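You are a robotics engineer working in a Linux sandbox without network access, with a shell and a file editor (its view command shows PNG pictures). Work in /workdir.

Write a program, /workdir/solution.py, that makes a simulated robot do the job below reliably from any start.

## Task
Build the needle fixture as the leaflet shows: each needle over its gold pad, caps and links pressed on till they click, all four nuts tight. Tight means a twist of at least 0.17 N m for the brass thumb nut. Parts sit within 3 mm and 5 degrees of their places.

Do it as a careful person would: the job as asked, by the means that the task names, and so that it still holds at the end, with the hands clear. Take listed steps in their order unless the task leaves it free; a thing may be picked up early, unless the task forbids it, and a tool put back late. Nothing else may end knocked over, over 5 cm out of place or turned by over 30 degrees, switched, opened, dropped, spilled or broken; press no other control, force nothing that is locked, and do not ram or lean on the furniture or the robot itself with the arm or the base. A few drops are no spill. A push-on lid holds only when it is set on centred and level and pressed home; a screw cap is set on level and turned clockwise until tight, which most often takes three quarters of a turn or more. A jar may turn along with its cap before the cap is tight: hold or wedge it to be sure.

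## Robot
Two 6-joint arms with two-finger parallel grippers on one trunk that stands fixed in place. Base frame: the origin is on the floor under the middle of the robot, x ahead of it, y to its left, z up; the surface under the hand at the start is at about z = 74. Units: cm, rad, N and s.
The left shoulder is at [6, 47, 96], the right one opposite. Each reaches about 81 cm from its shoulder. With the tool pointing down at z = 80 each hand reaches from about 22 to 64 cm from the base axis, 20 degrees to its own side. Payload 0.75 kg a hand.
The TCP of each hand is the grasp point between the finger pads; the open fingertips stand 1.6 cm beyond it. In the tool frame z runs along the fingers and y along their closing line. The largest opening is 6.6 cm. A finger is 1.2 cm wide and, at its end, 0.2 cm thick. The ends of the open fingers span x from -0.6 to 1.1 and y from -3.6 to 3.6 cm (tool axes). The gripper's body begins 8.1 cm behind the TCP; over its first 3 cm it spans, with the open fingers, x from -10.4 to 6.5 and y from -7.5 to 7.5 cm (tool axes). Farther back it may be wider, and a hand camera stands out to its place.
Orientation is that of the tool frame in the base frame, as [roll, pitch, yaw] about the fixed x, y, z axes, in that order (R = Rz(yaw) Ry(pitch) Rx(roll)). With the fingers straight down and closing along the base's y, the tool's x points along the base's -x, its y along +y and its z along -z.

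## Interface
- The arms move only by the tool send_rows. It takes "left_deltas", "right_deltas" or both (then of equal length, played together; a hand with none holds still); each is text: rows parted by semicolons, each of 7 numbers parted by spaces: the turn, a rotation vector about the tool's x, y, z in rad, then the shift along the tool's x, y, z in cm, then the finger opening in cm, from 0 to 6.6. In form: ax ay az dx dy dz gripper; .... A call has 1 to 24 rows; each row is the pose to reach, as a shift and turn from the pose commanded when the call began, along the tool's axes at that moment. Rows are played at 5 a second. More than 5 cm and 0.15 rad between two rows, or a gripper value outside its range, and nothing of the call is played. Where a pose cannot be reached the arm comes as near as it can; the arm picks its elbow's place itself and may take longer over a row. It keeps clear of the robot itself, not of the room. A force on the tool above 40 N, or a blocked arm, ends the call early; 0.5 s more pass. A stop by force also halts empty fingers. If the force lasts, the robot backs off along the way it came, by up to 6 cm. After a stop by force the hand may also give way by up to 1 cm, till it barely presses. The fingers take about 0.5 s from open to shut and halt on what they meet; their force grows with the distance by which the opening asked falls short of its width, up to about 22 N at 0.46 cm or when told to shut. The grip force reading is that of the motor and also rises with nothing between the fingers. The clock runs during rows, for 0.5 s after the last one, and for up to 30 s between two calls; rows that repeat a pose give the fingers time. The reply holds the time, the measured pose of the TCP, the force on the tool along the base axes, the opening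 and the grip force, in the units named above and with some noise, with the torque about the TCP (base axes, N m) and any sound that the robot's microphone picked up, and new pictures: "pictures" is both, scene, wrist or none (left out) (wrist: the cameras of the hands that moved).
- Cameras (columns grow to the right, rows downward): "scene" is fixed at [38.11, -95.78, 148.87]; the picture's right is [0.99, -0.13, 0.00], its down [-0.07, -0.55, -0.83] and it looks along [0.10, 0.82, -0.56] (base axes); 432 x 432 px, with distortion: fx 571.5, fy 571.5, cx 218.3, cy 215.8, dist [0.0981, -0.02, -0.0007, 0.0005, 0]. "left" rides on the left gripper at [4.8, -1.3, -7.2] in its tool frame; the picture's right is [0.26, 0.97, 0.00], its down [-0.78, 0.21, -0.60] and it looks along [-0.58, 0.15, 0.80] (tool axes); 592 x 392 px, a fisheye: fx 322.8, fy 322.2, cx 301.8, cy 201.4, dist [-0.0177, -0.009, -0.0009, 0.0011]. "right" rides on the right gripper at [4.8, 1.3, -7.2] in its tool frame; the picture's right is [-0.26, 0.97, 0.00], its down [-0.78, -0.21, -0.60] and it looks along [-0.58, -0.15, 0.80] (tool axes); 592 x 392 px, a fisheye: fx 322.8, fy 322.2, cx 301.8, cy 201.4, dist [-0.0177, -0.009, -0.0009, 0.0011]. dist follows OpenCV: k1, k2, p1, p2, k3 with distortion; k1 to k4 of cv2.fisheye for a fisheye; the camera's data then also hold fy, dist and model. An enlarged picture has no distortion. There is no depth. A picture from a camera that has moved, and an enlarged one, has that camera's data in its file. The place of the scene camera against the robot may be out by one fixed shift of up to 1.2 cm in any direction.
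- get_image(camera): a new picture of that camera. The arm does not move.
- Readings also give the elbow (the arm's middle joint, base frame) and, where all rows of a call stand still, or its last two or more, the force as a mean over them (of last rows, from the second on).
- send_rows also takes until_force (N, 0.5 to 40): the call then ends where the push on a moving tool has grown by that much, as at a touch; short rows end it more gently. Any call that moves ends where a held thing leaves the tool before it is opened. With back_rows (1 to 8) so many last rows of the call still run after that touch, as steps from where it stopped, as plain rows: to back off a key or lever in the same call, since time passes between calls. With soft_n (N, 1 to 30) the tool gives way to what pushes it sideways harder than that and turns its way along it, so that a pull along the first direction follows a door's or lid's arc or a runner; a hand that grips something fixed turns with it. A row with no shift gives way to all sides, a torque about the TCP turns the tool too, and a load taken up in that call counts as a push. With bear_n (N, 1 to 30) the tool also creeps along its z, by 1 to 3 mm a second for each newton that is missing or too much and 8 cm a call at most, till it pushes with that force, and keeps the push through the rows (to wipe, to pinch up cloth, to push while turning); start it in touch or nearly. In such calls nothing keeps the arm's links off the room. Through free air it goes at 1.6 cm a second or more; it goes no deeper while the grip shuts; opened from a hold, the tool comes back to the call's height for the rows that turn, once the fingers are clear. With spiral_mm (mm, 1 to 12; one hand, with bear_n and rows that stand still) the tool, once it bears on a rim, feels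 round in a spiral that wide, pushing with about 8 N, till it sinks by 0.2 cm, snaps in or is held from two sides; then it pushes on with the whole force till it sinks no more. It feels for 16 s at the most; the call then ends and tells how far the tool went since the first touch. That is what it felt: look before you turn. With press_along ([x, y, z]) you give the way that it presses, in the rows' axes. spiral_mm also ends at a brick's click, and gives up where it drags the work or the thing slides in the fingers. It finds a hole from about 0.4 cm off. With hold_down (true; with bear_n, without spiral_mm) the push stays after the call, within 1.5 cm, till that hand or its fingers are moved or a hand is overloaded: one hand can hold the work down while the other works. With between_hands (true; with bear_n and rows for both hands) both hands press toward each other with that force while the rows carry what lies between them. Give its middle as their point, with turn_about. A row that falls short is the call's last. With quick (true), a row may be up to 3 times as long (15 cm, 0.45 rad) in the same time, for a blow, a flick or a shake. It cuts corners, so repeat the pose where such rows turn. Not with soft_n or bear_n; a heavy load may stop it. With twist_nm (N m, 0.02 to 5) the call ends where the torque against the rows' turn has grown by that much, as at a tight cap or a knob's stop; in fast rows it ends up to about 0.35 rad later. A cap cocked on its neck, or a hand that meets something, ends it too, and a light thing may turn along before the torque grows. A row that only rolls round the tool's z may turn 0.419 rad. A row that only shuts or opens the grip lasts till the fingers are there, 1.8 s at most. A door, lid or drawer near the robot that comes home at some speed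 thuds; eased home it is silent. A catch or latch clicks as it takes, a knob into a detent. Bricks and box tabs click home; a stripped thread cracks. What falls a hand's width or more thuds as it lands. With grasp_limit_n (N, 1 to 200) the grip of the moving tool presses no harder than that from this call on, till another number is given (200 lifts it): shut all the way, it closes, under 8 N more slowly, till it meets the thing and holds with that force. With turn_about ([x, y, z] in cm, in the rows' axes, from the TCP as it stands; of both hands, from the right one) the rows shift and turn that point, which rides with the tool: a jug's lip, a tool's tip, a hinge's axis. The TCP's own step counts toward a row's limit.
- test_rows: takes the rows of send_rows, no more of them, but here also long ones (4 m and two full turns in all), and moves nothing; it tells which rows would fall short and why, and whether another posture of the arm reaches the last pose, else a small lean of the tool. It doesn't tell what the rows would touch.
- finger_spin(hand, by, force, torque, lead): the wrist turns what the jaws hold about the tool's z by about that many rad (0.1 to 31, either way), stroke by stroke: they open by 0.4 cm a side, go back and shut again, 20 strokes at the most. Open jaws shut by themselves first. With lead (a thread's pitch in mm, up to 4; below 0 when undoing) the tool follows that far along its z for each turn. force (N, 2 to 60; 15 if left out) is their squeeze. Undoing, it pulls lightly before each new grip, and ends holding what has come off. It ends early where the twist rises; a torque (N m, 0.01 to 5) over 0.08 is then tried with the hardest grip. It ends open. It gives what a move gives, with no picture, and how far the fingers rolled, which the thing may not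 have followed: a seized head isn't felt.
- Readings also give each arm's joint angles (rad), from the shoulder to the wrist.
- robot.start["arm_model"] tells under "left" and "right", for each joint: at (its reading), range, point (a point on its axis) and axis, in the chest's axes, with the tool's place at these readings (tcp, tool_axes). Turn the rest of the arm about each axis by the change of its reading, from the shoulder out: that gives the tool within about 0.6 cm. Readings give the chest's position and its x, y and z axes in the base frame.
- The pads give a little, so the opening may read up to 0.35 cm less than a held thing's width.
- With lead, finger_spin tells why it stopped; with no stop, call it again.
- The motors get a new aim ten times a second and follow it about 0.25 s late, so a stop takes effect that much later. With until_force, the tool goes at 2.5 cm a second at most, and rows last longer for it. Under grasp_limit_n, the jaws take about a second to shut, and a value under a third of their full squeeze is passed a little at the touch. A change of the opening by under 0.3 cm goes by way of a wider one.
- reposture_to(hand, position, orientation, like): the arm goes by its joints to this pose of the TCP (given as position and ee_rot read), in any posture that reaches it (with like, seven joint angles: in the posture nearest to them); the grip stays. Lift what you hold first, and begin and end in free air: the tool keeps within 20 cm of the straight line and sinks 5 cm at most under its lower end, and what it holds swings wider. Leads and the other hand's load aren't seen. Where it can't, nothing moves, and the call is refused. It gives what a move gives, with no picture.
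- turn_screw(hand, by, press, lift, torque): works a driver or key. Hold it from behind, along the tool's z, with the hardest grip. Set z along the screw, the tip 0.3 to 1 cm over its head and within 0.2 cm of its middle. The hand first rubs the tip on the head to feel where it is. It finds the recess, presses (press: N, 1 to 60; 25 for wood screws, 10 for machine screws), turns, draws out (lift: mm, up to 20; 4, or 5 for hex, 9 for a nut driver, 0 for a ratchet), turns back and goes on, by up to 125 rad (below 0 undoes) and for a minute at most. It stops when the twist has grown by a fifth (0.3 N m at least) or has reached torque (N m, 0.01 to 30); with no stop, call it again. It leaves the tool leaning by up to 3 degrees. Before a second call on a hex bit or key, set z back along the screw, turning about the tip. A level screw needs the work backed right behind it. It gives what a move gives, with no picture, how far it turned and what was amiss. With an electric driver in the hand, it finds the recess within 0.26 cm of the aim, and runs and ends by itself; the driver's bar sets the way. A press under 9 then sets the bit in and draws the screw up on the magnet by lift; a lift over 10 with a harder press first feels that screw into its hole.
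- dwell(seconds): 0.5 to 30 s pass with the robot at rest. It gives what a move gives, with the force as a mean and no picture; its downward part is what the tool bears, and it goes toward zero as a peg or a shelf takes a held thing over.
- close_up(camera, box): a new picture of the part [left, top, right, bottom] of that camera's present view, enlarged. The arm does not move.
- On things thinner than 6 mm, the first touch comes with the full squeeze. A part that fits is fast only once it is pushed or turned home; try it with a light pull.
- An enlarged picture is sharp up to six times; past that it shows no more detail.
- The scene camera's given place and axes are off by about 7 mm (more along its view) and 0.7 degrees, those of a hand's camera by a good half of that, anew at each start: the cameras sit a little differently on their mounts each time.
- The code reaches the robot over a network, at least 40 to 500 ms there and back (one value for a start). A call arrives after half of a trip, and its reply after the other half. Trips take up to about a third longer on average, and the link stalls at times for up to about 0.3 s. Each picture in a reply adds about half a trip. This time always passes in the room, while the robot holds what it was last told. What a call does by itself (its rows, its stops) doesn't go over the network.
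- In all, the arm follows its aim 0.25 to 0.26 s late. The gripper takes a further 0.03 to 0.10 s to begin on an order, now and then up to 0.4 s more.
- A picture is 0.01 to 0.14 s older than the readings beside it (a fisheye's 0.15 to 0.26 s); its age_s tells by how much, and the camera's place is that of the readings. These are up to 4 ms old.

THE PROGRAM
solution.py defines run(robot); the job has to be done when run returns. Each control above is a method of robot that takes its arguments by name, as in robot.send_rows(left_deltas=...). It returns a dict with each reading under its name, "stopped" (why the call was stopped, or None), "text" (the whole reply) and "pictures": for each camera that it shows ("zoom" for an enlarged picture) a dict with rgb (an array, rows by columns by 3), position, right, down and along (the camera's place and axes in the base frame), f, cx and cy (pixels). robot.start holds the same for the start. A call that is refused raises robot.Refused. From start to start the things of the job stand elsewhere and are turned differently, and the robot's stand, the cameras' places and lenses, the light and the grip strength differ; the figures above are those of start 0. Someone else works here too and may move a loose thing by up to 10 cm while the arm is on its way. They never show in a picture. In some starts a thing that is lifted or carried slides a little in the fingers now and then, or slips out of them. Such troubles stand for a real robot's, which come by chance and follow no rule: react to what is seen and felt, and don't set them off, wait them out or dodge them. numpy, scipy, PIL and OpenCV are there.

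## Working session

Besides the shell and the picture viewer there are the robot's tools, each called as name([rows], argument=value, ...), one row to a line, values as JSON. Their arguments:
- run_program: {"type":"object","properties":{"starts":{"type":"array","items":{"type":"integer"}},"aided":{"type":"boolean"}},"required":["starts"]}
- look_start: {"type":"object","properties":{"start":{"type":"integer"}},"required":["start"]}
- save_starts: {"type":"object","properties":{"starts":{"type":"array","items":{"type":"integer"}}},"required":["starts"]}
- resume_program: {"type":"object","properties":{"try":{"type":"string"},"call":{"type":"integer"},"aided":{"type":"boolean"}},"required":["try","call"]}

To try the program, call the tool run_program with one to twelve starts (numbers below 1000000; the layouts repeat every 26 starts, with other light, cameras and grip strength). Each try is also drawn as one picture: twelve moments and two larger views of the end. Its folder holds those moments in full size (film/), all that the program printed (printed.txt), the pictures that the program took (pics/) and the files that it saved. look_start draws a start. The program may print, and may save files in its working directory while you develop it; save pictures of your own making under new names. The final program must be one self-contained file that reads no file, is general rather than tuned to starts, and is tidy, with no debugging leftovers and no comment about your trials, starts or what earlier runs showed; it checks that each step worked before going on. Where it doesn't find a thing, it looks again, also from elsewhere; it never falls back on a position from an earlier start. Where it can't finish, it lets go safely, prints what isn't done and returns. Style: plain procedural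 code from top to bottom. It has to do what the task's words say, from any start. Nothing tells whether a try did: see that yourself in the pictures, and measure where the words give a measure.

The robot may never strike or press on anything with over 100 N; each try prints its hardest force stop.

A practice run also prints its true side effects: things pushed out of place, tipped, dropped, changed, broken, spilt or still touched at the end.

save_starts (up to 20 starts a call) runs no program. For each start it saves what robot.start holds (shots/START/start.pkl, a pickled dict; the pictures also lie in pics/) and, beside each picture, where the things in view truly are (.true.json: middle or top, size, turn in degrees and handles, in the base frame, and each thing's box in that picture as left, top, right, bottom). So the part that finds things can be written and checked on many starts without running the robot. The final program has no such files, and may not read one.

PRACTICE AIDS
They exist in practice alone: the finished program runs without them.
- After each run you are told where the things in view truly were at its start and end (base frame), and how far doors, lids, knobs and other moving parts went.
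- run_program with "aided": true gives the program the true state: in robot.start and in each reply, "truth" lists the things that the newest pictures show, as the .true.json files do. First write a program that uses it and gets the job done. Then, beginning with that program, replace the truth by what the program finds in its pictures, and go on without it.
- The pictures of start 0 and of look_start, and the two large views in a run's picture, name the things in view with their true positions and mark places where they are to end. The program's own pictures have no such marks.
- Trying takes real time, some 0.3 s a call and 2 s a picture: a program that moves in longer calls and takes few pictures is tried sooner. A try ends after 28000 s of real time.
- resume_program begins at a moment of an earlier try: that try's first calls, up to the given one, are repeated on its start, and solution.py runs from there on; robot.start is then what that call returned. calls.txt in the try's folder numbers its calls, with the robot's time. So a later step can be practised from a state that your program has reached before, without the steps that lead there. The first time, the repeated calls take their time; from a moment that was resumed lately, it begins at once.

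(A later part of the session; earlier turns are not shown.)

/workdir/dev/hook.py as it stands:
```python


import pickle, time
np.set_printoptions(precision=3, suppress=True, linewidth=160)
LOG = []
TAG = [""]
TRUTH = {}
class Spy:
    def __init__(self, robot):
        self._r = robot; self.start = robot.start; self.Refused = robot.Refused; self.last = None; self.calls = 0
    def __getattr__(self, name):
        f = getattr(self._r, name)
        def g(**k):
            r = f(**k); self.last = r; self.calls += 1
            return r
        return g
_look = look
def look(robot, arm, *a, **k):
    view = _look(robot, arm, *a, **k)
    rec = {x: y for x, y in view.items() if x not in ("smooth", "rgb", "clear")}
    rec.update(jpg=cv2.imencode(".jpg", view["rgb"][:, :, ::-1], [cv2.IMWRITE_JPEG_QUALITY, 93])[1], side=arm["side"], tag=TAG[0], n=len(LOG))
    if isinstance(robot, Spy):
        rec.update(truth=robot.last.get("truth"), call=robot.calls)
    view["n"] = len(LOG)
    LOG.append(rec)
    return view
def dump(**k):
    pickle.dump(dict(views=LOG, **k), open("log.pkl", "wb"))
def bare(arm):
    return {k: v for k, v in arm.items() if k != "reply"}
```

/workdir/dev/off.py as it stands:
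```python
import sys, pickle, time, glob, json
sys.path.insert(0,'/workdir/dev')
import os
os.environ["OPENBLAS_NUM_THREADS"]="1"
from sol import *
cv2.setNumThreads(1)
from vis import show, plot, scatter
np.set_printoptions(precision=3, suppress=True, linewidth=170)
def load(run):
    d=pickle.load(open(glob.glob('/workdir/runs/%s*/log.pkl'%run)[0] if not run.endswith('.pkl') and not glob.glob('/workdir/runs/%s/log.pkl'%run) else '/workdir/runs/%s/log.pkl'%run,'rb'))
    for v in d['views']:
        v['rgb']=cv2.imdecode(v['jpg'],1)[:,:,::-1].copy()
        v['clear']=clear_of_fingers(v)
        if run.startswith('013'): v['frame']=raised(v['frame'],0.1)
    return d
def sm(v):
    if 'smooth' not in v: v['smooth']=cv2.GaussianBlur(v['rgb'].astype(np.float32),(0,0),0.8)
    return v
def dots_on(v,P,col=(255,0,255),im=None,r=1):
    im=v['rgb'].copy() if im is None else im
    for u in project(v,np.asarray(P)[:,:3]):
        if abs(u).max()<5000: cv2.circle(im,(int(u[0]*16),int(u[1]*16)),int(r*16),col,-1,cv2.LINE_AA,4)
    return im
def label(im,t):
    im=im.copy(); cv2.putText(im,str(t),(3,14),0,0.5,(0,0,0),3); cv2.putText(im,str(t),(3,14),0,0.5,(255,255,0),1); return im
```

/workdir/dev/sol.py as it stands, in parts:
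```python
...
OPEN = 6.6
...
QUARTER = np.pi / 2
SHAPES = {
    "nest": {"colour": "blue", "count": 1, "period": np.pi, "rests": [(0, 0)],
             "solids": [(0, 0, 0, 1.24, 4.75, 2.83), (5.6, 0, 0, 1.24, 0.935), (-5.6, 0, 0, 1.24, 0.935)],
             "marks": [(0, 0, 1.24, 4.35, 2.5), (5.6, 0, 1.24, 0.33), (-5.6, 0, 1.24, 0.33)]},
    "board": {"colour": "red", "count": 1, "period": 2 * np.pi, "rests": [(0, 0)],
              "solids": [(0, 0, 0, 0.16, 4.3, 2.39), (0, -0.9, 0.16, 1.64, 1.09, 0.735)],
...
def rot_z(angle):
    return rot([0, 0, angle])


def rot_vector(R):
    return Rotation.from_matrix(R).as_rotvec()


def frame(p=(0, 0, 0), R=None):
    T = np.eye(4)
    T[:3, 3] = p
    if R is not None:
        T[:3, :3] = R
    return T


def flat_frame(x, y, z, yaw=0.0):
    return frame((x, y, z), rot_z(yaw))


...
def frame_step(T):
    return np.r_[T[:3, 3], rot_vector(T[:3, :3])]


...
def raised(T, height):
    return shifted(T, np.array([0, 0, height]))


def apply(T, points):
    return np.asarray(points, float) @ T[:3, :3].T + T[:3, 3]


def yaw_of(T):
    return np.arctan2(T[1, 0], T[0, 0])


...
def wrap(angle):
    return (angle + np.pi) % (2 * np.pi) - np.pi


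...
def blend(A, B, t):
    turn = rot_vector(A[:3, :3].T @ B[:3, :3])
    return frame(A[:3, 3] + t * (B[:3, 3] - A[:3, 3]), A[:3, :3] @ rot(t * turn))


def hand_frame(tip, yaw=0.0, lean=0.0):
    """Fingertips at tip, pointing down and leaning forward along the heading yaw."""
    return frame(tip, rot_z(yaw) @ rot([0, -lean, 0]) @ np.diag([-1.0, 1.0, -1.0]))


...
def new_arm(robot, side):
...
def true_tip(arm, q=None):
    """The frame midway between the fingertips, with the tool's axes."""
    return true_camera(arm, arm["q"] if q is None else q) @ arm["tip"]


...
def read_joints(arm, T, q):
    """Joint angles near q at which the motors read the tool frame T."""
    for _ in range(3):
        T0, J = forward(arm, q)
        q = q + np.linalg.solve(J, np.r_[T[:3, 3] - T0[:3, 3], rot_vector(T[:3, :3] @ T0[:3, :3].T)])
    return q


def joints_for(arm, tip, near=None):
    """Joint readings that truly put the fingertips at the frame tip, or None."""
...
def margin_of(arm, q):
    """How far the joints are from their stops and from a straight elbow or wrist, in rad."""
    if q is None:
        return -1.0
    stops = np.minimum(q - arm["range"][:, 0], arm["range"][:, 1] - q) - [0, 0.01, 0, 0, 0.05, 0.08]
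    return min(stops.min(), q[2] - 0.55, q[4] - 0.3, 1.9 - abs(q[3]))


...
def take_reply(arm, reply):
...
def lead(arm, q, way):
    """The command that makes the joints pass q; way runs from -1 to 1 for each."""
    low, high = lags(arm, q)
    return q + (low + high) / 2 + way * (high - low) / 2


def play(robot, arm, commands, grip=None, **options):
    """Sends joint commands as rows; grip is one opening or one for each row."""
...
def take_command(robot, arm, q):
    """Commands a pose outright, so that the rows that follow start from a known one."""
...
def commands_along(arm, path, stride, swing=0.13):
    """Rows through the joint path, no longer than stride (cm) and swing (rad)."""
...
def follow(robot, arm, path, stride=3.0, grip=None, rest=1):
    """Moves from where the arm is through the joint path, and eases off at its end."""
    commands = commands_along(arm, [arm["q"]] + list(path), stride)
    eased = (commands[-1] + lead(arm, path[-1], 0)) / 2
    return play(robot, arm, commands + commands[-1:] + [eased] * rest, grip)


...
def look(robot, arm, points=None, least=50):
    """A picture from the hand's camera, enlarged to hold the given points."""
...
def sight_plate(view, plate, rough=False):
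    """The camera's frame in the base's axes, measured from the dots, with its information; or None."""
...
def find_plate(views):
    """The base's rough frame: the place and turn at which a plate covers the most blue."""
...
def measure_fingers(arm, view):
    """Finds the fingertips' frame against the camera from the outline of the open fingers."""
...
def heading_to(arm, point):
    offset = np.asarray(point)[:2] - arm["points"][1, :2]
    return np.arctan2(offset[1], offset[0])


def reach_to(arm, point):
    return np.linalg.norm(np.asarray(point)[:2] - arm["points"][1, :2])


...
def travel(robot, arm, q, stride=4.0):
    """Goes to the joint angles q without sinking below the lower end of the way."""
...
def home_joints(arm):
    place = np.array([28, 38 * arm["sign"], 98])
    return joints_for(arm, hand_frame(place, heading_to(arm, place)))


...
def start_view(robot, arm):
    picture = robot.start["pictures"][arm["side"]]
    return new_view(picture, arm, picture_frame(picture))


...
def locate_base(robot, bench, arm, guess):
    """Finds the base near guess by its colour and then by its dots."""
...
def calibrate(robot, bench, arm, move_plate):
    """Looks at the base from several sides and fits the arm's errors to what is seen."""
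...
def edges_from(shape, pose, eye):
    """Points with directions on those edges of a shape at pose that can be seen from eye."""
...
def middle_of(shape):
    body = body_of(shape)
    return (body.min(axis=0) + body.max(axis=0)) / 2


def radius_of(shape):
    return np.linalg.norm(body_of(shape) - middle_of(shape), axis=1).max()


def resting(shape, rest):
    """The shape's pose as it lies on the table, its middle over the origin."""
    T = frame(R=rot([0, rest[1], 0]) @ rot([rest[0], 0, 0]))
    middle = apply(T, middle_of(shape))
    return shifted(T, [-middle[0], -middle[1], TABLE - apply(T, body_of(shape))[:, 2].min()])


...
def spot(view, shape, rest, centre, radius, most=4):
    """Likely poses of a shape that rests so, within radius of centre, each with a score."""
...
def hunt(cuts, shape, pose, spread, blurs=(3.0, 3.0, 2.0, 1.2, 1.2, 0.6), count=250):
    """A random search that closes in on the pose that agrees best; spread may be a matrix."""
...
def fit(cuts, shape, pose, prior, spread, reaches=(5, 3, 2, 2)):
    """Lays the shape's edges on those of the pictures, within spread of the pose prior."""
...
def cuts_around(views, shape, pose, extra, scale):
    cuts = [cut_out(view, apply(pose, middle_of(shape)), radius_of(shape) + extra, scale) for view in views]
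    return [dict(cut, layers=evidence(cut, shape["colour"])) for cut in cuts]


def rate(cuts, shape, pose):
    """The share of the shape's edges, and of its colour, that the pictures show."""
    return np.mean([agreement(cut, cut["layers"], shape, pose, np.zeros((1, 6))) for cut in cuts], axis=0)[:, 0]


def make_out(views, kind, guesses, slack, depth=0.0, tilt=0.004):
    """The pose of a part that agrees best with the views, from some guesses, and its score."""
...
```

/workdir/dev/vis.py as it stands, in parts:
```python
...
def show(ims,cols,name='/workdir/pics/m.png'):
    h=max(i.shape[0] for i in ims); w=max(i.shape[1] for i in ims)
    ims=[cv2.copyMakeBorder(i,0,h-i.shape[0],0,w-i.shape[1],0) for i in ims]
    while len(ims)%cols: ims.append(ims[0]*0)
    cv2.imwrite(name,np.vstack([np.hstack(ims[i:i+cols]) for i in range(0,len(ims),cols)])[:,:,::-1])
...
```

```bash
cd /workdir; cat > src/60_hand.py <<'EOF'


# ---------------------------------------------------------------- fine moves

def straight_path(arm, tip):
    """Joint angles along the straight line from where the fingertips are to the frame tip."""
    start, q, path = true_tip(arm), arm["q"], []
    step = frame_step(inv(start) @ tip)
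    count = int(max(np.linalg.norm(step[:3]) / 2.5, np.linalg.norm(step[3:]) / 0.2)) + 1
    for t in np.linspace(0, 1, count + 1)[1:]:
        q = joints_for(arm, blend(start, tip, t), q)
        if margin_of(arm, q) < -0.2:
            break
        path.append(q)
    return path or [arm["q"]]


def glide(robot, arm, tip, stride=2.0, grip=None):
    return follow(robot, arm, straight_path(arm, tip), stride, grip)


def settle(robot, arm, tip, tolerance, tries=4):
    """Brings the fingertips to tip from above, again and again the same way, till the joints' lag is trimmed out."""
    q = joints_for(arm, tip, arm["q"])
    back = joints_for(arm, raised(tip, 0.8), q) + np.array([0.007, 0, 0, 0.012, 0, 0.015])
    for _ in range(tries):
        commands = commands_along(arm, [arm["q"], back], 2.0)
        commands += commands[-1:] + commands_along(arm, [back, q], 0.35)
        play(robot, arm, commands + commands[-1:] * 2)
        miss = np.linalg.norm((true_tip(arm) - tip)[:2, 3])
        print("    settle", (true_tip(arm) - tip)[:3, 3], (arm["q"] - q) * 1000)
        if miss < tolerance:
            break
        arm["trim"] = np.clip(arm["trim"] + 0.9 * (q - arm["q"]), -0.015, 0.015)
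    return miss


def set_grip(robot, arm, opening):
    """Opens or shuts the fingers gently, with the arm at rest."""
    here = read_joints(arm, arm["aim"], arm["q"])
    count = int(abs(opening - arm["width"]) / 0.5) + 1
    return play(robot, arm, [here] * count, np.linspace(arm["width"], opening, count + 1)[1:].clip(0, OPEN))
EOF
cat > dev/common.py <<'EOF'

NAME={'board nest':'nest','red test board':'board','steel pillar':'pillar','white retaining cap':'cap','brass thumb nut':'nut'}
def kind_of(n): return NAME.get(n,n.replace('needle ','').replace('supply ',''))
def run(robot):
    robot = Spy(robot)
    cv2.setNumThreads(1)
    arms = {s: new_arm(robot, s) for s in ("left", "right")}
    bench = {}
    try:
        body(robot, arms, bench)
    finally:
        dump(arms={s: bare(a) for s, a in arms.items()}, bench=bench, truth=robot.start.get("truth"))

def startup(robot, arms, bench):
    views = []
    for arm in arms.values():
        take_reply(arm, robot.start)
        measure_fingers(arm, start_view(robot, arm))
        views.append(start_view(robot, arm))
    plate = find_plate(views)
    for arm in arms.values():
        take_command(robot, arm, home_joints(arm))
    R = arms["right"]
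    TAG[0] = "base"
    locate_base(robot, bench, R, plate[:3, 3])
    calibrate(robot, bench, R, True)
    b = [t for t in robot.start["truth"] if t["name"] == "fixture base"][0]
    bench["G"] = bench["plate"] @ inv(flat_frame(b["centre"][0], b["centre"][1], 75.1, np.radians(b["yaw"] + 90)))

def true_parts(robot, bench, R):
    th = {}
    for t in robot.start["truth"]:
        th[(t["name"], tuple(t["centre"]))] = t
    out = []
    for t in th.values():
        k = kind_of(t["name"])
        if k in SHAPES:
            c = apply(bench["G"], t["centre"])
            out.append({"kind": k, "pose": flat_frame(c[0], c[1], 0, np.radians(t["yaw"])) @ resting(SHAPES[k], SHAPES[k]["rests"][0]), "t": t})
    return sorted(out, key=lambda p: reach_to(R, p["pose"][:3, 3]))

def ball(c, r):
    return np.asarray(c) + r * np.r_[np.eye(3), -np.eye(3)]
def st(arm):
    r = arm["reply"]; s = arm["side"]
    return "tip %s w %.2f ff %.1f F %s M %s %s | %s" % (true_tip(arm)[:3, 3], arm["width"], r[s + "_finger_force"], np.array(r[s + "_contact_force"]), np.array(r[s + "_moment"]), r["stopped"], extra(r))
def extra(r):
    return " / ".join(l for l in r["text"].split("\n") if not l.startswith(("left_", "right_", "chest", "clock")))[:300]
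EOF
cat > dev/build.sh <<'EOF'
#!/bin/bash
# usage: build.sh [dev files]
cd /workdir
if [ -n "$1" ]; then cat src/*.py dev/hook.py $(for f in "$@"; do echo dev/$f; done) > solution.py; else cat src/*.py > solution.py; fi
cat src/*.py > dev/sol.py
python3 -m py_compile solution.py
EOF
cat > dev/e12.py <<'EOF'

GRIP = {"nest": (0, 0, 0.25, 5.66), "board": (0, -0.9, 0.6, 1.47), "cap": (0, 0, 0.7, 1.57), "pillar": (0, 0, 1.1, 1.58), "nut": (0, 0, 1.05, 2.38)}
def xpick(robot, R, bench, part):
    k = part["kind"]; shape = SHAPES[k]; TAG[0] = "pick " + k
    opening = min(OPEN, GRIP[k][3] + 1.6)
    def tip_of(pose):
        p = apply(pose, GRIP[k][:3]); h = heading_to(R, p)
        if shape["period"]:
            h = h + (yaw_of(pose) - h + np.pi / 2) % np.pi - np.pi / 2
        return hand_frame(p, h)
    c = apply(part["pose"], middle_of(shape))
    glide(robot, R, raised(true_tip(R), max(0, 86 - true_tip(R)[2, 3])))
    travel(robot, R, joints_for(R, raised(tip_of(part["pose"]), 10)))
    set_grip(robot, R, OPEN)
    glide(robot, R, raised(tip_of(part["pose"]), 5 if radius_of(shape) < 3 else 8))
    v = look(robot, R, ball(c, radius_of(shape) + 1.5))
    guesses = [T for s, T in spot(v, shape, shape["rests"][0], c, 2)] or [part["pose"]]
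    pose, sc = make_out([v], k, guesses[:2], 0.2)
    print(k, "seen", sc, apply(pose, middle_of(shape)) - c)
    tip = tip_of(pose)
    glide(robot, R, raised(tip, 1.5), grip=opening)
    glide(robot, R, tip, 0.5)
    print("  at grip", (true_tip(R) - tip)[:3, 3], st(R))
    set_grip(robot, R, GRIP[k][3] - 0.6)
    set_grip(robot, R, 0)
    print("  shut", st(R))
    held = inv(true_tip(R)) @ pose
    glide(robot, R, raised(tip, 9))
    print("  up", st(R))
    return in_hand(robot, R, k, held)

def in_hand(robot, R, k, held, v=None):
    shape = SHAPES[k]
    pose = true_tip(R) @ held
    if v is None:
        v = look(robot, R, ball(apply(pose, middle_of(shape)), radius_of(shape) + 0.5))
    pose = v["frame"] @ R["tip"] @ held
    cuts = cuts_around([v], shape, pose, 0.8, np.clip(110 / radius_of(shape), 20, 45))
    p1 = hunt(cuts, shape, pose, np.array([0.12, 0.12, 0.03, 0.02, 0.02, 0.03 if shape["period"] else 1e-3]))
    p2 = fit(cuts, shape, p1, pose, np.array([0.3, 0.3, 0.1, 0.03, 0.03, 0.1 if shape["period"] else 1e-3]))
    new = inv(v["frame"] @ R["tip"]) @ p2
    LOG[v["n"]]["fit"] = (k, p2)
    print("  in hand", rate(cuts, shape, p2), "moved", new[:3, 3] - held[:3, 3], np.degrees(rot_vector(new[:3, :3] @ held[:3, :3].T)))
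    return new

def xplace(robot, R, bench, k, held, goal, entry, press=False, depth=None):
    """goal in plate frame; entry: height of the part's origin over goal at first touch"""
    TAG[0] = "place " + k
    shape = SHAPES[k]
    def tip_at(h, turn):
        return bench["plate"] @ raised(goal, h) @ frame(R=rot_z(turn)) @ inv(held)
    turns = np.arange(0, 2 * np.pi - 1e-3, shape["period"] or 0.1)
    hd = heading_to(R, apply(bench["plate"], goal[:3, 3]))
    turn = min(turns, key=lambda t: abs(wrap(yaw_of(tip_at(0, t)) + np.pi - hd)))
    travel(robot, R, joints_for(R, tip_at(entry + 5, turn)))
    glide(robot, R, tip_at(entry + 0.5, turn))
    for i in range(2):
        v = look(robot, R, ball(apply(true_tip(R) @ held, middle_of(shape)), max(4.5, radius_of(shape) + 1)))
        s = sight_plate(v, bench["plate"])
        if s is not None:
            seen = v["frame"] @ inv(s["frame"])
            g = apply(seen, goal[:3, 3]) - apply(bench["plate"], goal[:3, 3])
            print("  dots", s["count"], "goal off", g, np.degrees(rot_vector(seen[:3, :3] @ bench["plate"][:3, :3].T)))
        else:
            print("  no dots"); seen = bench["plate"]
        held = in_hand(robot, R, k, held, v)
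        tip = seen @ raised(goal, entry + 0.3) @ frame(R=rot_z(turn)) @ inv(held)
        print("  off", (inv(seen) @ true_tip(R) @ held)[:3, 3] - goal[:3, 3])
        if i == 0:
            settle(robot, R, tip, 0.02, 5)
    depth = entry if depth is None else depth
    q0 = R["q"]
    path = straight_path(R, raised(tip, -0.3 - depth))
    cmds = commands_along(R, [q0] + path, 0.25)
    for i in range(0, len(cmds), 3):
        play(robot, R, cmds[i:i + 3])
        print("   down", (inv(seen) @ true_tip(R) @ held)[:3, 3] - goal[:3, 3], st(R))
    look(robot, R, ball(apply(true_tip(R) @ held, middle_of(shape)), max(3, radius_of(shape) + 1)))
    if press:
        for d in (0.4, 0.8, 1.2, 1.6, 2.2, 2.8):
            play(robot, R, [lead(R, joints_for(R, raised(tip, -0.3 - depth - d), R["q"]), 0)] * 2)
            print("   press", d, (inv(seen) @ true_tip(R) @ held)[:3, 3] - goal[:3, 3], st(R))
            if "click" in R["reply"]["text"]:
                break
        glide(robot, R, true_tip(R))
    if k == "nut":
        for _ in range(2):
            r = robot.finger_spin(hand="right", by=25.0, force=15, torque=0.22, lead=1.0)
            take_reply(R, r); print("  spin", st(R))
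        look(robot, R, ball(apply(true_tip(R) @ held, middle_of(shape)), 3))
        r = robot.send_rows(right_deltas="0 0 0 0 0 -2 4;0 0 0 0 0 -4 4", pictures="none"); take_reply(R, r); R["grip"] = 4
        take_command(robot, R, joints_for(R, raised(tip, 6)))
    else:
        set_grip(robot, R, min(OPEN, GRIP[k][3] + 1.0))
        glide(robot, R, raised(tip, 4), 1.0)
    v = look(robot, R, ball(apply(seen, goal[:3, 3]), max(4, radius_of(shape) + 1)))
    R["trim"] = np.zeros(6)
    for t in robot.last.get("truth") or []:
        c = apply(inv(bench["plate"]) @ bench["G"], t["centre"])
        if abs(c[0]) < 9 and abs(c[1]) < 11 and (kind_of(t["name"]) == k or "base" in t["name"]):
            print("  truth", t["name"], c, t["size"], t["yaw"], t["tilt"], t["foot_top_z"])

def body(robot, arms, bench):
    startup(robot, arms, bench)
    R = arms["right"]
    parts = true_parts(robot, bench, R)
    def take(k):
        i = [p["kind"] for p in parts].index(k)
        return xpick(robot, R, bench, parts.pop(i))
    xplace(robot, R, bench, "nest", take("nest"), flat_frame(-3, 0, 0, QUARTER), 2.2)
    xplace(robot, R, bench, "board", take("board"), flat_frame(-3, 0, 1.0, -QUARTER), 0.3)
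    xplace(robot, R, bench, "cap", take("cap"), flat_frame(-3, -5.6, 1.24), 1.0, True)
    xplace(robot, R, bench, "pillar", take("pillar"), flat_frame(5.2, -7.2, 0), 4.0)
    xplace(robot, R, bench, "nut", take("nut"), flat_frame(5.2, -7.2, 2.4), 1.6, depth=0.4)
    glide(robot, R, raised(true_tip(R), 5))
EOF
dev/build.sh common.py e12.py
```

```text
(no output)
```

run_program(starts=[17], aided=true)

```text
start 17: the program ran to its end; ended at 411 s after 164 calls; force stops 0; side effects: none; picture: runs/015_start17/film.png
truly, at the start (base frame, cm): fixture base middle [50.5, -16.5, 76.5], turned -90.0 degrees; board nest middle [32.7, -38.2, 74.6], turned -142.0 degrees; red test board middle [32.3, -25.2, 74.8], turned -95.0 degrees; steel pillar middle [61.2, -11.1, 75.2], turned 3.0 degrees; red needle arm middle [55.0, 7.8, 74.5], turned -85.0 degrees; steel pillar middle [46.8, -40.7, 75.2], turned -167.0 degrees; yellow needle arm middle [37.9, -11.1, 74.5], turned -78.0 degrees; steel pillar middle [28.8, -10.2, 75.2], turned -93.0 degrees; green needle arm middle [55.8, 0.6, 75.9], turned -1.0 degrees; steel pillar middle [55.3, -29.6, 75.2], turned -99.0 degrees; black needle arm middle [48.8, -0.7, 75.1], turned 172.0 degrees; white retaining cap middle [47.3, -33.4, 74.8], turned -19.0 degrees; white retaining cap middle [33.5, -5.6, 74.8], turned -83.0 degrees; brass thumb nut middle [30.1, -14.7, 75.0], turned -169.0 degrees; brass thumb nut middle [36.2, -16.1, 75.0], turned 134.0 degrees; brass thumb nut middle [55.2, -38.5, 75.0], turned 80.0 degrees
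truly, at the end (base frame, cm): fixture base middle [50.5, -16.6, 76.5], turned -90.0 degrees; board nest middle [47.5, -16.5, 75.7], turned -90.0 degrees; red test board middle [47.5, -16.5, 76.9], turned -91.0 degrees; steel pillar middle [61.2, -11.1, 75.2], turned 3.0 degrees; red needle arm middle [55.0, 7.8, 74.5], turned -85.0 degrees; steel pillar middle [55.6, -23.8, 76.3], turned -150.0 degrees; yellow needle arm middle [37.9, -11.1, 74.5], turned -78.0 degrees; steel pillar middle [28.8, -10.2, 75.2], turned -93.0 degrees; green needle arm middle [55.8, 0.6, 75.9], turned -1.0 degrees; steel pillar middle [55.3, -29.6, 75.2], turned -99.0 degrees; black needle arm middle [48.8, -0.7, 75.1], turned 172.0 degrees; white retaining cap middle [47.4, -22.1, 77.2], turned -8.0 degrees; white retaining cap middle [33.5, -5.6, 74.8], turned -83.0 degrees; brass thumb nut middle [55.6, -23.8, 79.8], turned -111.0 degrees; brass thumb nut middle [36.2, -16.1, 75.0], turned 134.0 degrees; brass thumb nut middle [55.2, -38.5, 75.0], turned 80.0 degrees

   down [-0.003 -0.027  0.704] tip [ 55.928 -24.284  76.975] w 1.51 ff 23.7 F [-3.2 -0.6  3.5] M [-0.05  0.25  0.  ] None | right joints allow a turn about the tool's z of: [2.967, -2.967]
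   down [-0.001 -0.015  0.051] tip [ 55.932 -24.271  76.323] w 1.51 ff 23.9 F [ 0.2 -0.4  2.1] M [-0.1   0.2   0.03] None | right joints allow a turn about the tool's z of: [2.967, -2.967]
  truth fixture base [0.  0.  1.4] [20.0, 15.0, 5.1] -90.0 0 [74.0, 79.1]
  truth steel pillar [ 5.2 -7.2  1.2] [1.6, 1.6, 2.4] -150.0 0 [75.1, 77.5]
nut seen [0.742 1.   ] [ 0.026  0.055 -0.018]
  at grip [0.118 0.036 0.03 ] tip [ 30.493 -14.953  75.062] w 4.01 ff 0.0 F [0.4 1.5 1.7] M [-0.17  0.05  0.07] None | right joints allow a turn about the tool's z of: [2.967, -2.967]
  shut tip [ 30.45  -14.899  75.032] w 2.27 ff 23.4 F [-2.4 -2.4  1.5] M [ 0.16 -0.23  0.06] None | right joints allow a turn about the tool's z of: [2.967, -2.967]
  up tip [ 30.364 -15.073  83.85 ] w 2.27 ff 23.1 F [ 1.3  1.5 -3.8] M [ 0.06  0.03 -0.05] None | right joints allow a turn about the tool's z of: [2.967, -2.967]
  in hand [0.761 1.004] moved [ 0.06  -0.037 -0.016] [ 0.086 -0.241  0.001]
  dots 23 goal off [-0.    -0.034 -0.002] [ 0.006 -0.183  0.044]
  in hand [0.747 0.936] moved [-0.     0.003  0.012] [ 0.307 -0.032  0.   ]
  off [-0.06   0.067  1.936]
    settle [ 0.058 -0.003 -0.193] [-0.095  5.483 -3.879 -0.98  -0.887 -0.107]
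    settle [-0.044 -0.022  0.103] [-0.366 -7.314 10.496  0.925 -7.27  -2.875]
    settle [-0.035  0.117 -0.037] [ 0.526  1.249 -1.093  4.444 -0.108  0.561]
    settle [0.013 0.057 0.018] [  1.728   7.367 -14.778  -2.434  13.793   4.804]
    settle [-0.033 -0.135 -0.093] [-1.705 -3.575 10.149 -0.695 -7.799 -1.474]
  dots 20 goal off [ 0.003 -0.024 -0.027] [ 0.13  -0.224  0.043]
  in hand [0.757 0.958] moved [-0.003 -0.008  0.005] [ 0.178 -0.039 -0.   ]
  off [-0.018 -0.142  1.802]
   down [ 0.04  -0.085  1.535] tip [ 56.053 -24.284  80.06 ] w 2.27 ff 23.2 F [-2.  -1.8  9.7] M [-0.38  0.22  0.04] None | right joints allow a turn about the tool's z of: [2.967, -2.967]
  spin tip [ 56.312 -24.047  79.613] w 6.58 ff 0.0 F [1.1 0.3 1.6] M [0.  0.1 0. ] None | fingers rolled: 5.184 / strokes: 5
  spin tip [ 55.915 -24.075  79.194] w 5.58 ff 0.0 F [-8.1 -4.2 -0.3] M [ 0.05 -0.23  0.04] None | fingers rolled: 5.864 / strokes: 6
  truth fixture base [ 0.  -0.1  1.4] [20.0, 15.0, 5.1] -90.0 0 [74.0, 79.1]
  truth brass thumb nut [ 5.1 -7.3  4.7] [2.4, 2.4, 2.0] -111.0 0 [78.8, 80.8]
```

```bash
cd /workdir; sed 's/| right joints allow.*//' runs/015_start17/printed.txt | cut -c1-170 | head -75
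```

```text
nest seen [0.869 0.973] [0.025 0.017 0.042]
  at grip [0.244 0.102 0.048] tip [ 33.01  -38.447  74.34 ] w 6.60 ff 0.0 F [-0.5 -0.6  1.2] M [ 0.   -0.19  0.02] None 
  shut tip [ 33.013 -38.428  74.336] w 5.63 ff 23.6 F [2.6 1.  0.1] M [-0.12  0.18  0.03] None 
  up tip [ 32.818 -38.581  83.362] w 5.63 ff 23.7 F [-1.4  0.5 -4.4] M [-0.01 -0.24  0.06] None 
  in hand [0.823 0.973] moved [ 0.028 -0.045 -0.025] [-0.139  0.161 -0.023]
  dots 14 goal off [0.029 0.024 0.005] [ 0.012  0.033 -0.004]
  in hand [0.786 0.985] moved [ 0.002 -0.011 -0.015] [0.257 0.161 0.092]
  off [0.061 0.045 2.654]
    settle [ 0.053  0.021 -0.198] [-0.661  7.461 -7.081  0.992  2.748  4.369]
    settle [ 0.008 -0.076  0.075] [-1.462 -1.234 -0.416  0.515  3.599 -6.98 ]
    settle [-0.166  0.001 -0.114] [ 1.824 -2.524  9.215  0.269 -6.948  3.361]
    settle [ 0.099 -0.075  0.022] [ -3.326   0.003  -0.819   2.859  -0.166 -10.029]
    settle [0.016 0.062 0.206] [ 1.621 -5.042  2.027 -2.289 -1.451  4.31 ]
  dots 14 goal off [ 0.026  0.029 -0.018] [0.062 0.012 0.045]
  in hand [0.781 0.982] moved [-0.002  0.    -0.002] [0.095 0.057 0.016]
  off [0.034 0.124 2.692]
   down [ 0.043 -0.032  1.937] tip [ 47.803 -16.706  77.271] w 5.63 ff 23.7 F [-0.3 -0.7  3.1] M [-0.16  0.21  0.02] None 
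   down [ 0.012 -0.037  1.29 ] tip [ 47.772 -16.711  76.625] w 5.63 ff 23.8 F [-1.5 -0.9  3.2] M [-0.22  0.18  0.01] None 
   down [ 0.052 -0.033  0.621] tip [ 47.812 -16.706  75.957] w 5.63 ff 23.6 F [1.1 0.8 2.9] M [-0.21  0.17  0.01] None 
   down [ 0.053 -0.012  0.107] tip [ 47.813 -16.685  75.443] w 5.63 ff 23.4 F [-1.9 -0.5  6.5] M [-0.44  0.14  0.05] None 
  truth fixture base [0.  0.  1.4] [20.0, 15.0, 5.1] -90.0 0 [74.0, 79.1]
  truth board nest [-3.   0.   0.6] [13.1, 5.7, 1.2] -90.0 0 [75.1, 76.3]
board seen [0.939 0.484] [ 0.028  0.019 -0.043]
  at grip [0.094 0.042 0.021] tip [ 31.682 -25.411  74.579] w 3.10 ff 0.0 F [-1.8 -2.2  0.5] M [ 0.06 -0.13 -0.01] None 
  shut tip [ 31.741 -25.32   74.578] w 1.41 ff 23.3 F [ 0.6  0.5 -0.4] M [ 0.17 -0.28  0.05] None 
  up tip [ 31.678 -25.415  83.461] w 1.41 ff 23.0 F [ 2.3  2.5 -3.4] M [-0.03 -0.08  0.07] None 
  in hand [0.929 0.564] moved [ 0.096 -0.155 -0.031] [-0.004  0.204  0.368]
  dots 24 goal off [0.014 0.013 0.021] [0.075 0.069 0.005]
  in hand [0.912 0.548] moved [ 0.008  0.026 -0.03 ] [ 0.074  0.038 -0.195]
  off [-0.038 -0.067  0.782]
    settle [ 0.022 -0.062 -0.038] [-1.69   1.134 -0.764  1.302  1.28  -6.079]
    settle [-0.104  0.072  0.023] [ 2.031 -2.593  4.183  0.862 -2.965  2.827]
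    settle [ 0.096 -0.003 -0.051] [ 0.105  3.615 -5.095 -3.498  1.933  3.739]
    settle [ 0.103 -0.07  -0.095] [-2.526  2.141 -0.518  0.646 -2.866 -3.173]
    settle [-0.208 -0.094 -0.034] [ 1.565 -4.492 10.115 -1.574 -2.9   -1.081]
  dots 24 goal off [ 0.027  0.026 -0.028] [0.079 0.042 0.027]
  in hand [0.919 0.541] moved [-0.001 -0.007  0.011] [-0.035  0.191 -0.032]
  off [-0.198 -0.048  0.565]
   down [0.087 0.095 0.181] tip [ 46.951 -16.623  76.827] w 1.41 ff 23.2 F [-6.9 -5.4  2.9] M [-0.2   0.16  0.06] None 
  truth fixture base [0.  0.  1.4] [20.0, 15.0, 5.1] -90.0 0 [74.0, 79.1]
  truth red test board [-2.9  0.   1.8] [8.6, 4.8, 1.7] -90.0 0 [76.0, 77.7]
cap seen [0.787 1.   ] [ 0.052 -0.044 -0.019]
  at grip [ 0.06  -0.002 -0.002] tip [ 47.496 -33.94   74.679] w 3.20 ff 0.1 F [-4.6 -2.   0. ] M [ 0.08 -0.12 -0.04] None 
  shut tip [ 47.591 -33.888  74.754] w 1.47 ff 24.0 F [-4.9 -1.7  0.7] M [ 0.13 -0.19 -0.05] None 
  up tip [ 47.415 -33.965  83.565] w 1.47 ff 23.4 F [ 3.1  0.8 -2.9] M [-0.08  0.14  0.01] None 
  in hand [0.643 0.857] moved [-0.03  -0.007 -0.06 ] [ 0.275 -0.531  0.001]
  dots 19 goal off [ 0.003 -0.014  0.007] [-0.078  0.031  0.014]
  in hand [0.775 0.885] moved [ 0.025  0.01  -0.043] [-0.118 -0.006 -0.001]
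  off [-0.132  0.128  1.593]
    settle [ 0.081 -0.04  -0.048] [-0.433  0.415  1.006 -2.879 -4.371 -0.17 ]
    settle [-0.1    0.07  -0.054] [-1.386  1.584 -0.793  9.495  2.491 -1.628]
    settle [0.085 0.068 0.073] [ 2.291  0.105 -3.136 -5.142  0.326  2.458]
    settle [ 0.037 -0.109  0.027] [-2.85   0.97  -2.829  1.33   5.165 -1.058]
    settle [-0.09   0.04  -0.007] [ 3.585 -3.629  7.136 -5.121 -6.71   5.534]
  dots 19 goal off [ 0.016 -0.014 -0.001] [-0.076 -0.027  0.014]
  in hand [0.802 0.676] moved [ 0.008  0.004 -0.02 ] [-0.093 -0.035 -0.   ]
  off [-0.097  0.046  1.328]
   down [-0.014  0.026  0.683] tip [ 47.839 -22.504  77.671] w 1.47 ff 23.7 F [-5.5 -2.4  3. ] M [-0.21  0.22  0.05] None 
   down [ 0.067 -0.012  0.153] tip [ 47.92  -22.543  77.141] w 1.47 ff 23.6 F [-8.9 -4.5  6.1] M [-0.16  0.15  0.06] None 
   press 0.4 [0.074 0.006 0.153] tip [ 47.928 -22.525  77.141] w 1.47 ff 24.1 F [-8.5 -4.8  6.3] M [-0.01 -0.11  0.03] None 
   press 0.8 [0.083 0.016 0.132] tip [ 47.936 -22.516  77.12 ] w 1.47 ff 24.0 F [-6.6 -2.8 10. ] M [-0.27  0.33  0.04] None 
   press 1.2 [ 0.041  0.004 -0.019] tip [ 47.895 -22.527  76.969] w 1.47 ff 23.7 F [-8.5 -6.7 16.4] M [-0.21  0.38  0.  ] None 
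   press 1.6 [ 0.162  0.058 -0.165] tip [ 48.014 -22.476  76.824] w 1.48 ff 23.8 F [-10.2  -6.8  16.6] M [-0.28  0.37  0.01] None 
   press 2.2 [ 0.262  0.114 -0.385] tip [ 48.112 -22.422  76.604] w 1.48 ff 23.9 F [-11.5  -7.9  21.8] M [-0.24  0.25  0.05] None 
   press 2.8 [ 0.27   0.114 -0.405] tip [ 48.12  -22.423  76.585] w 1.48 ff 24.0 F [-20.8 -12.   32.1] M [-0.42  0.44  0.  ] None 
  truth fixture base [0.  0.  1.4] [20.0, 15.0, 5.1] -90.0 0 [74.0, 79.1]
  truth white retaining cap [-3.  -5.6  2.1] [3.2, 3.2, 1.7] -7.0 0 [76.4, 78.1]
pillar seen [0.799 0.963] [ 0.03  -0.079 -0.044]
  at grip [-0.007  0.05   0.02 ] tip [ 46.842 -41.219  75.075] w 3.14 ff 0.0 F [-5.4 -0.8  0.9] M [ 0.03 -0.13 -0.05] None 
  shut tip [ 46.94  -41.279  75.067] w 1.51 ff 24.1 F [0.  0.2 1.7] M [ 0.02  0.09 -0.08] None 
  up tip [ 46.817 -41.224  83.869] w 1.51 ff 24.0 F [ 0.6 -0.6 -5.2] M [ 0.05 -0.16 -0.03] None 
  in hand [0.764 0.95 ] moved [-0.019 -0.025  0.008] [-0.317  0.051 -0.   ]
  dots 25 goal off [ 0.011 -0.035 -0.022] [ 0.097 -0.092  0.062]
  in hand [0.857 0.674] moved [-0.    -0.     0.027] [-0.453  0.058 -0.002]
  off [-0.087  0.073  4.25 ]
```

```bash
cd /workdir; cat > dev/s1.py <<'EOF'
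from off import *
d=load(sys.argv[1]); ims=[]
sel=sys.argv[2] if len(sys.argv)>2 else ''
for v in d['views']:
    if v['tag']!='base' and sel in v['tag']:
        im=v['rgb']
        if 'fit' in v:
            k,T=v['fit']; im=dots_on(v,edges_from(SHAPES[k],T,v['frame'][:3,3]),r=1.2)
        ims.append(label(cv2.resize(im,(260,260),interpolation=cv2.INTER_AREA),'%d %s'%(v['n'],v['tag'])))
show(ims,6)
EOF
python3 dev/s1.py 015_start17
```

```text
(no output)
```

View /workdir/pics/m.png

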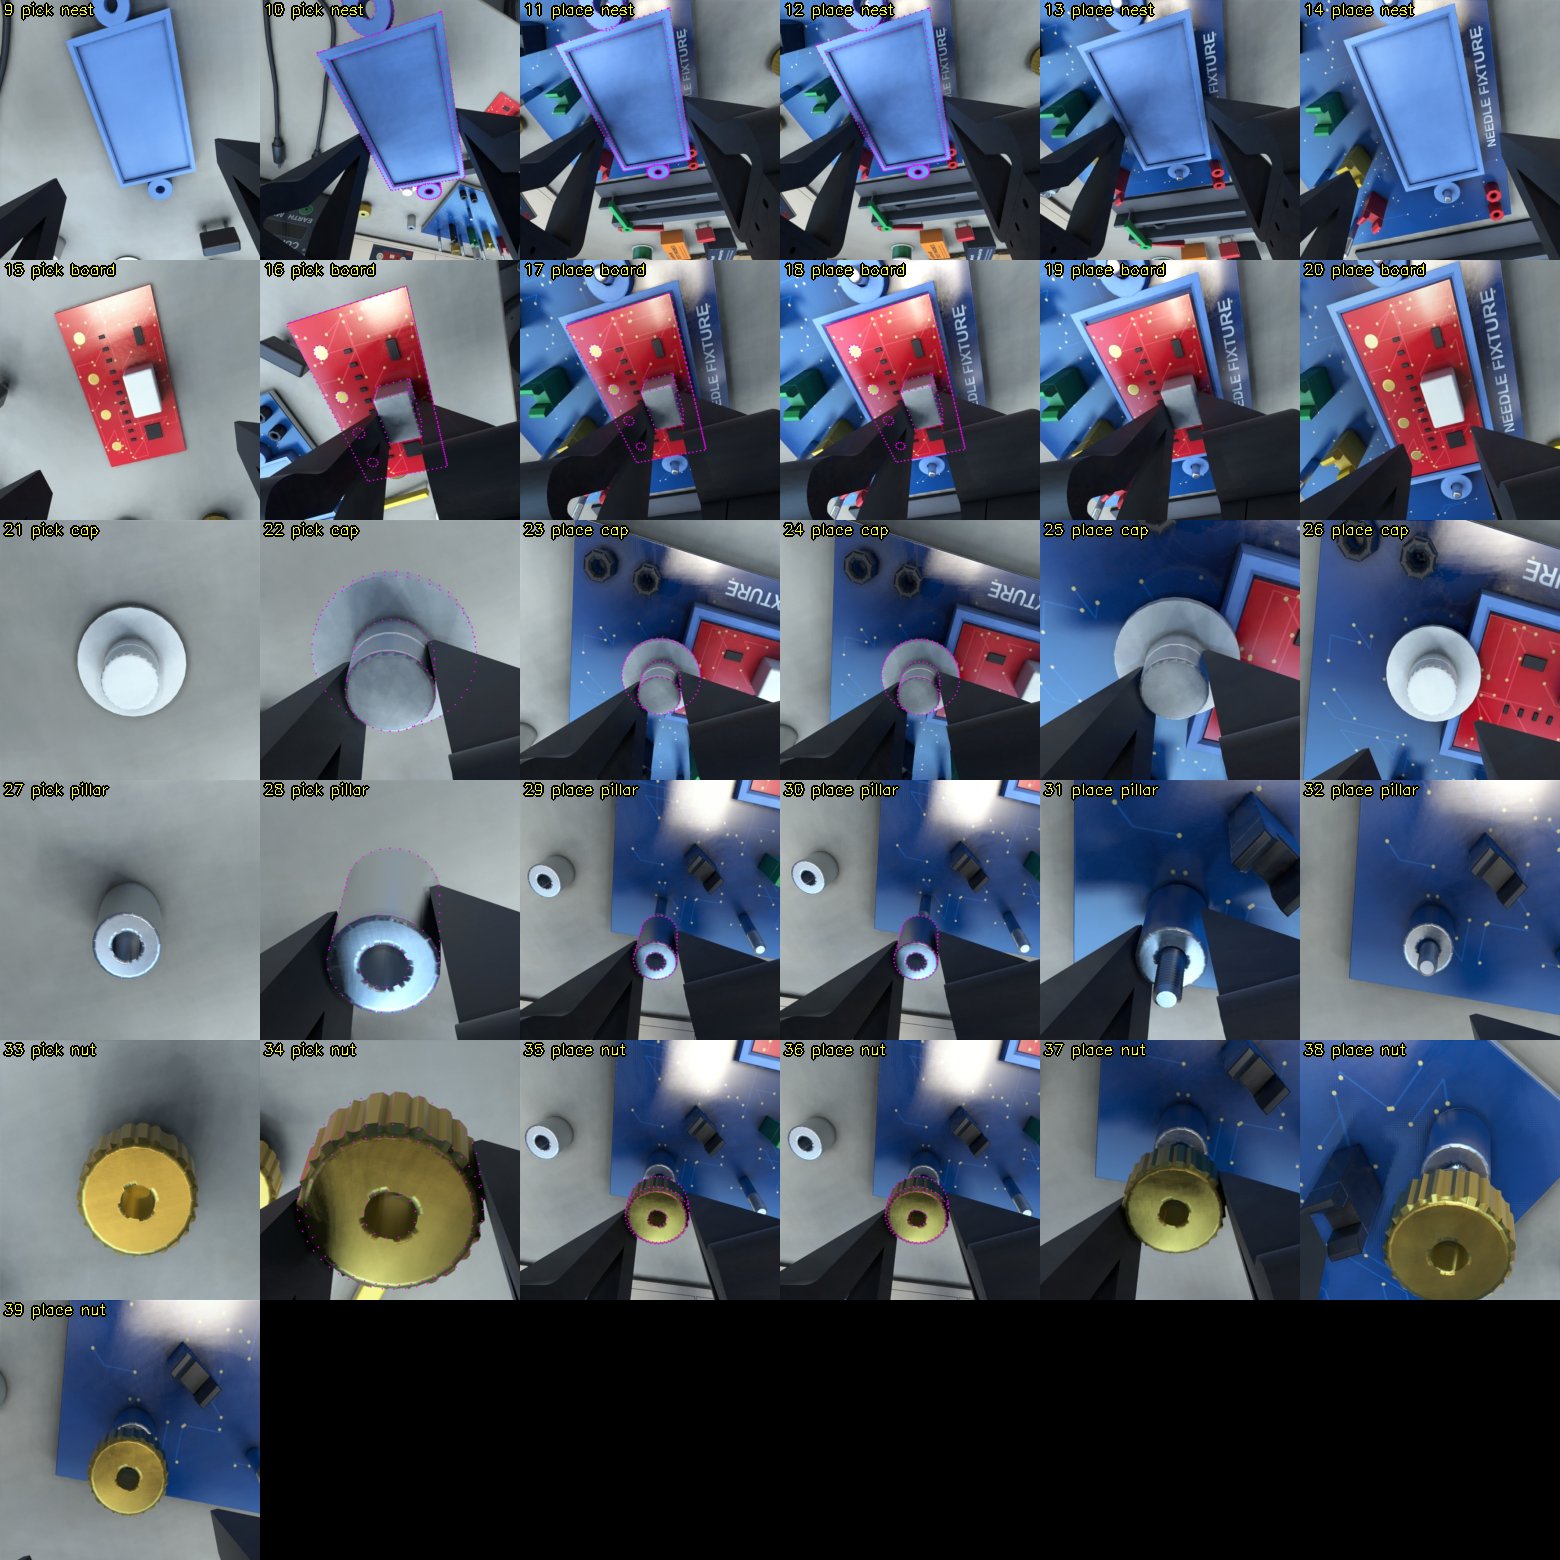

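```bash
cd /workdir; ls runs/015_start17 runs/015_start17/film; grep -c . runs/015_start17/calls.txt; sed -n '100,118p;156,164p' runs/015_start17/calls.txt | cut -c1-260; grep -il click runs/015_start17/*.txt; python3 - <<'EOF'
import pickle
s=pickle.load(open('/workdir/shots/0/start.pkl','rb')); print(s.keys()); print(s['text'][:1500])
EOF
```

```text
runs/015_start17:
calls.txt
film
film.png
log.pkl
pics
printed.txt
solution.py

runs/015_start17/film:
00_0s.png
01_23s.png
02_41s.png
03_66s.png
04_84s.png
05_103s.png
06_123s.png
07_149s.png
08_178s.png
09_225s.png
10_266s.png
11_411s.png
164
100 171.8 s send_rows
101 172.9 s send_rows
102 174.3 s send_rows
103 175.7 s send_rows
104 178.1 s send_rows
105 178.3 s close_up
106 180.0 s send_rows
107 182.2 s send_rows
108 184.8 s send_rows
109 186.8 s send_rows
110 187.0 s close_up
111 188.8 s send_rows
112 190.8 s send_rows
113 193.3 s send_rows
114 194.9 s send_rows
115 197.7 s send_rows
116 197.9 s close_up
117 200.6 s send_rows
118 202.6 s send_rows
156 268.1 s send_rows
157 268.3 s close_up
158 337.9 s finger_spin
159 403.7 s finger_spin
160 403.9 s close_up
161 405.2 s send_rows
162 408.1 s reposture_to
163 408.4 s close_up
164 410.5 s send_rows
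dict_keys(['stopped', 'text', 'clock', 'left_position', 'left_ee_rot', 'left_contact_force', 'left_moment', 'left_grip_width', 'left_finger_force', 'left_joint angles', 'left_elbow', 'right_position', 'right_ee_rot', 'right_contact_force', 'right_moment', 'right_grip_width', 'right_finger_force', 'right_joint angles', 'right_elbow', 'chest position', 'chest axes', 'pictures', 'arm_model'])
clock: 0.0
left_position: [37.52, 18.19, 100.4]
left_ee_rot: [3.132, -0.012, 3.138]
left_contact_force: [0.2, 0.1, -0.3]
left_moment: [0.04, 0.04, -0.01]
left_grip_width: 6.61
left_finger_force: 0.2
left_joint angles: [0.74, 0.25, 0.0, 1.429, 0.002, 1.478, 0.737]
left_elbow: [15.8, 38.38, 123.65]
right_position: [33.03, -12.31, 103.02]
right_ee_rot: [-3.129, -0.01, -3.138]
right_contact_force: [0.4, -0.4, -0.8]
right_moment: [0.0, -0.01, -0.02]
right_grip_width: 6.62
right_finger_force: 0.0
right_joint angles: [0.908, 0.291, 0.0, 1.281, 0.002, 1.587, 0.904]
right_elbow: [14.65, -35.59, 123.12]
chest position: [-0.01, 0.0, 95.98]
chest axes: [[1.0, 0.0, 0.0], [0.0, 1.0, 0.0], [0.0, 0.0, 1.0]]
```

```bash
cd /workdir; grep -o '|.*' runs/015_start17/printed.txt | sort | uniq -c | sort -rn | head; grep -n "settle\|pillar" runs/015_start17/printed.txt | sed -n '16,26p' | cut -c1-120
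```

```text
     23 | right joints allow a turn about the tool's z of: [2.967, -2.967]
      3 | right joints allow a turn about the tool's z of: [4.014, -2.094]
      3 | right joints allow a turn about the tool's z of: [3.316, -2.618]
      2 | right joints allow a turn about the tool's z of: [3.84, -2.269]
      2 | right joints allow a turn about the tool's z of: [3.84, -2.094]
      1 | right joints allow a turn about the tool's z of: [3.665, -2.269]
      1 | right joints allow a turn about the tool's z of: [2.967, -2.967] / heard: snap
      1 | fingers rolled: 5.864 / strokes: 6
      1 | fingers rolled: 5.184 / strokes: 5
68:pillar seen [0.799 0.963] [ 0.03  -0.079 -0.044]
76:    settle [-0.143  0.1    0.006] [ 1.02  -3.012  5.584  4.578 -1.713 -1.72 ]
77:    settle [ 0.081 -0.154 -0.108] [-1.971  3.88  -3.629 -3.179  1.911  2.578]
78:    settle [ 0.101  0.032 -0.006] [-0.956  0.2   -0.238  1.881 -4.673 -1.178]
79:    settle [-0.007  0.063 -0.053] [ 0.878  3.55  -4.997  0.595  3.599 -0.912]
80:    settle [-0.015 -0.07   0.028] [-0.291 -3.318  5.445 -1.937 -3.348 -4.956]
91:  truth steel pillar [ 5.2 -7.2  1.2] [1.6, 1.6, 2.4] -150.0 0 [75.1, 77.5]
100:    settle [ 0.058 -0.003 -0.193] [-0.095  5.483 -3.879 -0.98  -0.887 -0.107]
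101:    settle [-0.044 -0.022  0.103] [-0.366 -7.314 10.496  0.925 -7.27  -2.875]
102:    settle [-0.035  0.117 -0.037] [ 0.526  1.249 -1.093  4.444 -0.108  0.561]
103:    settle [0.013 0.057 0.018] [  1.728   7.367 -14.778  -2.434  13.793   4.804]
```

```bash
cd /workdir; grep -B2 -A1 "snap" runs/015_start17/printed.txt | cut -c1-250
```

```text
   press 0.4 [0.074 0.006 0.153] tip [ 47.928 -22.525  77.141] w 1.47 ff 24.1 F [-8.5 -4.8  6.3] M [-0.01 -0.11  0.03] None | right joints allow a turn about the tool's z of: [2.967, -2.967]
   press 0.8 [0.083 0.016 0.132] tip [ 47.936 -22.516  77.12 ] w 1.47 ff 24.0 F [-6.6 -2.8 10. ] M [-0.27  0.33  0.04] None | right joints allow a turn about the tool's z of: [2.967, -2.967]
   press 1.2 [ 0.041  0.004 -0.019] tip [ 47.895 -22.527  76.969] w 1.47 ff 23.7 F [-8.5 -6.7 16.4] M [-0.21  0.38  0.  ] None | right joints allow a turn about the tool's z of: [2.967, -2.967] / heard: snap
   press 1.6 [ 0.162  0.058 -0.165] tip [ 48.014 -22.476  76.824] w 1.48 ff 23.8 F [-10.2  -6.8  16.6] M [-0.28  0.37  0.01] None | right joints allow a turn about the tool's z of: [2.967, -2.967]
```

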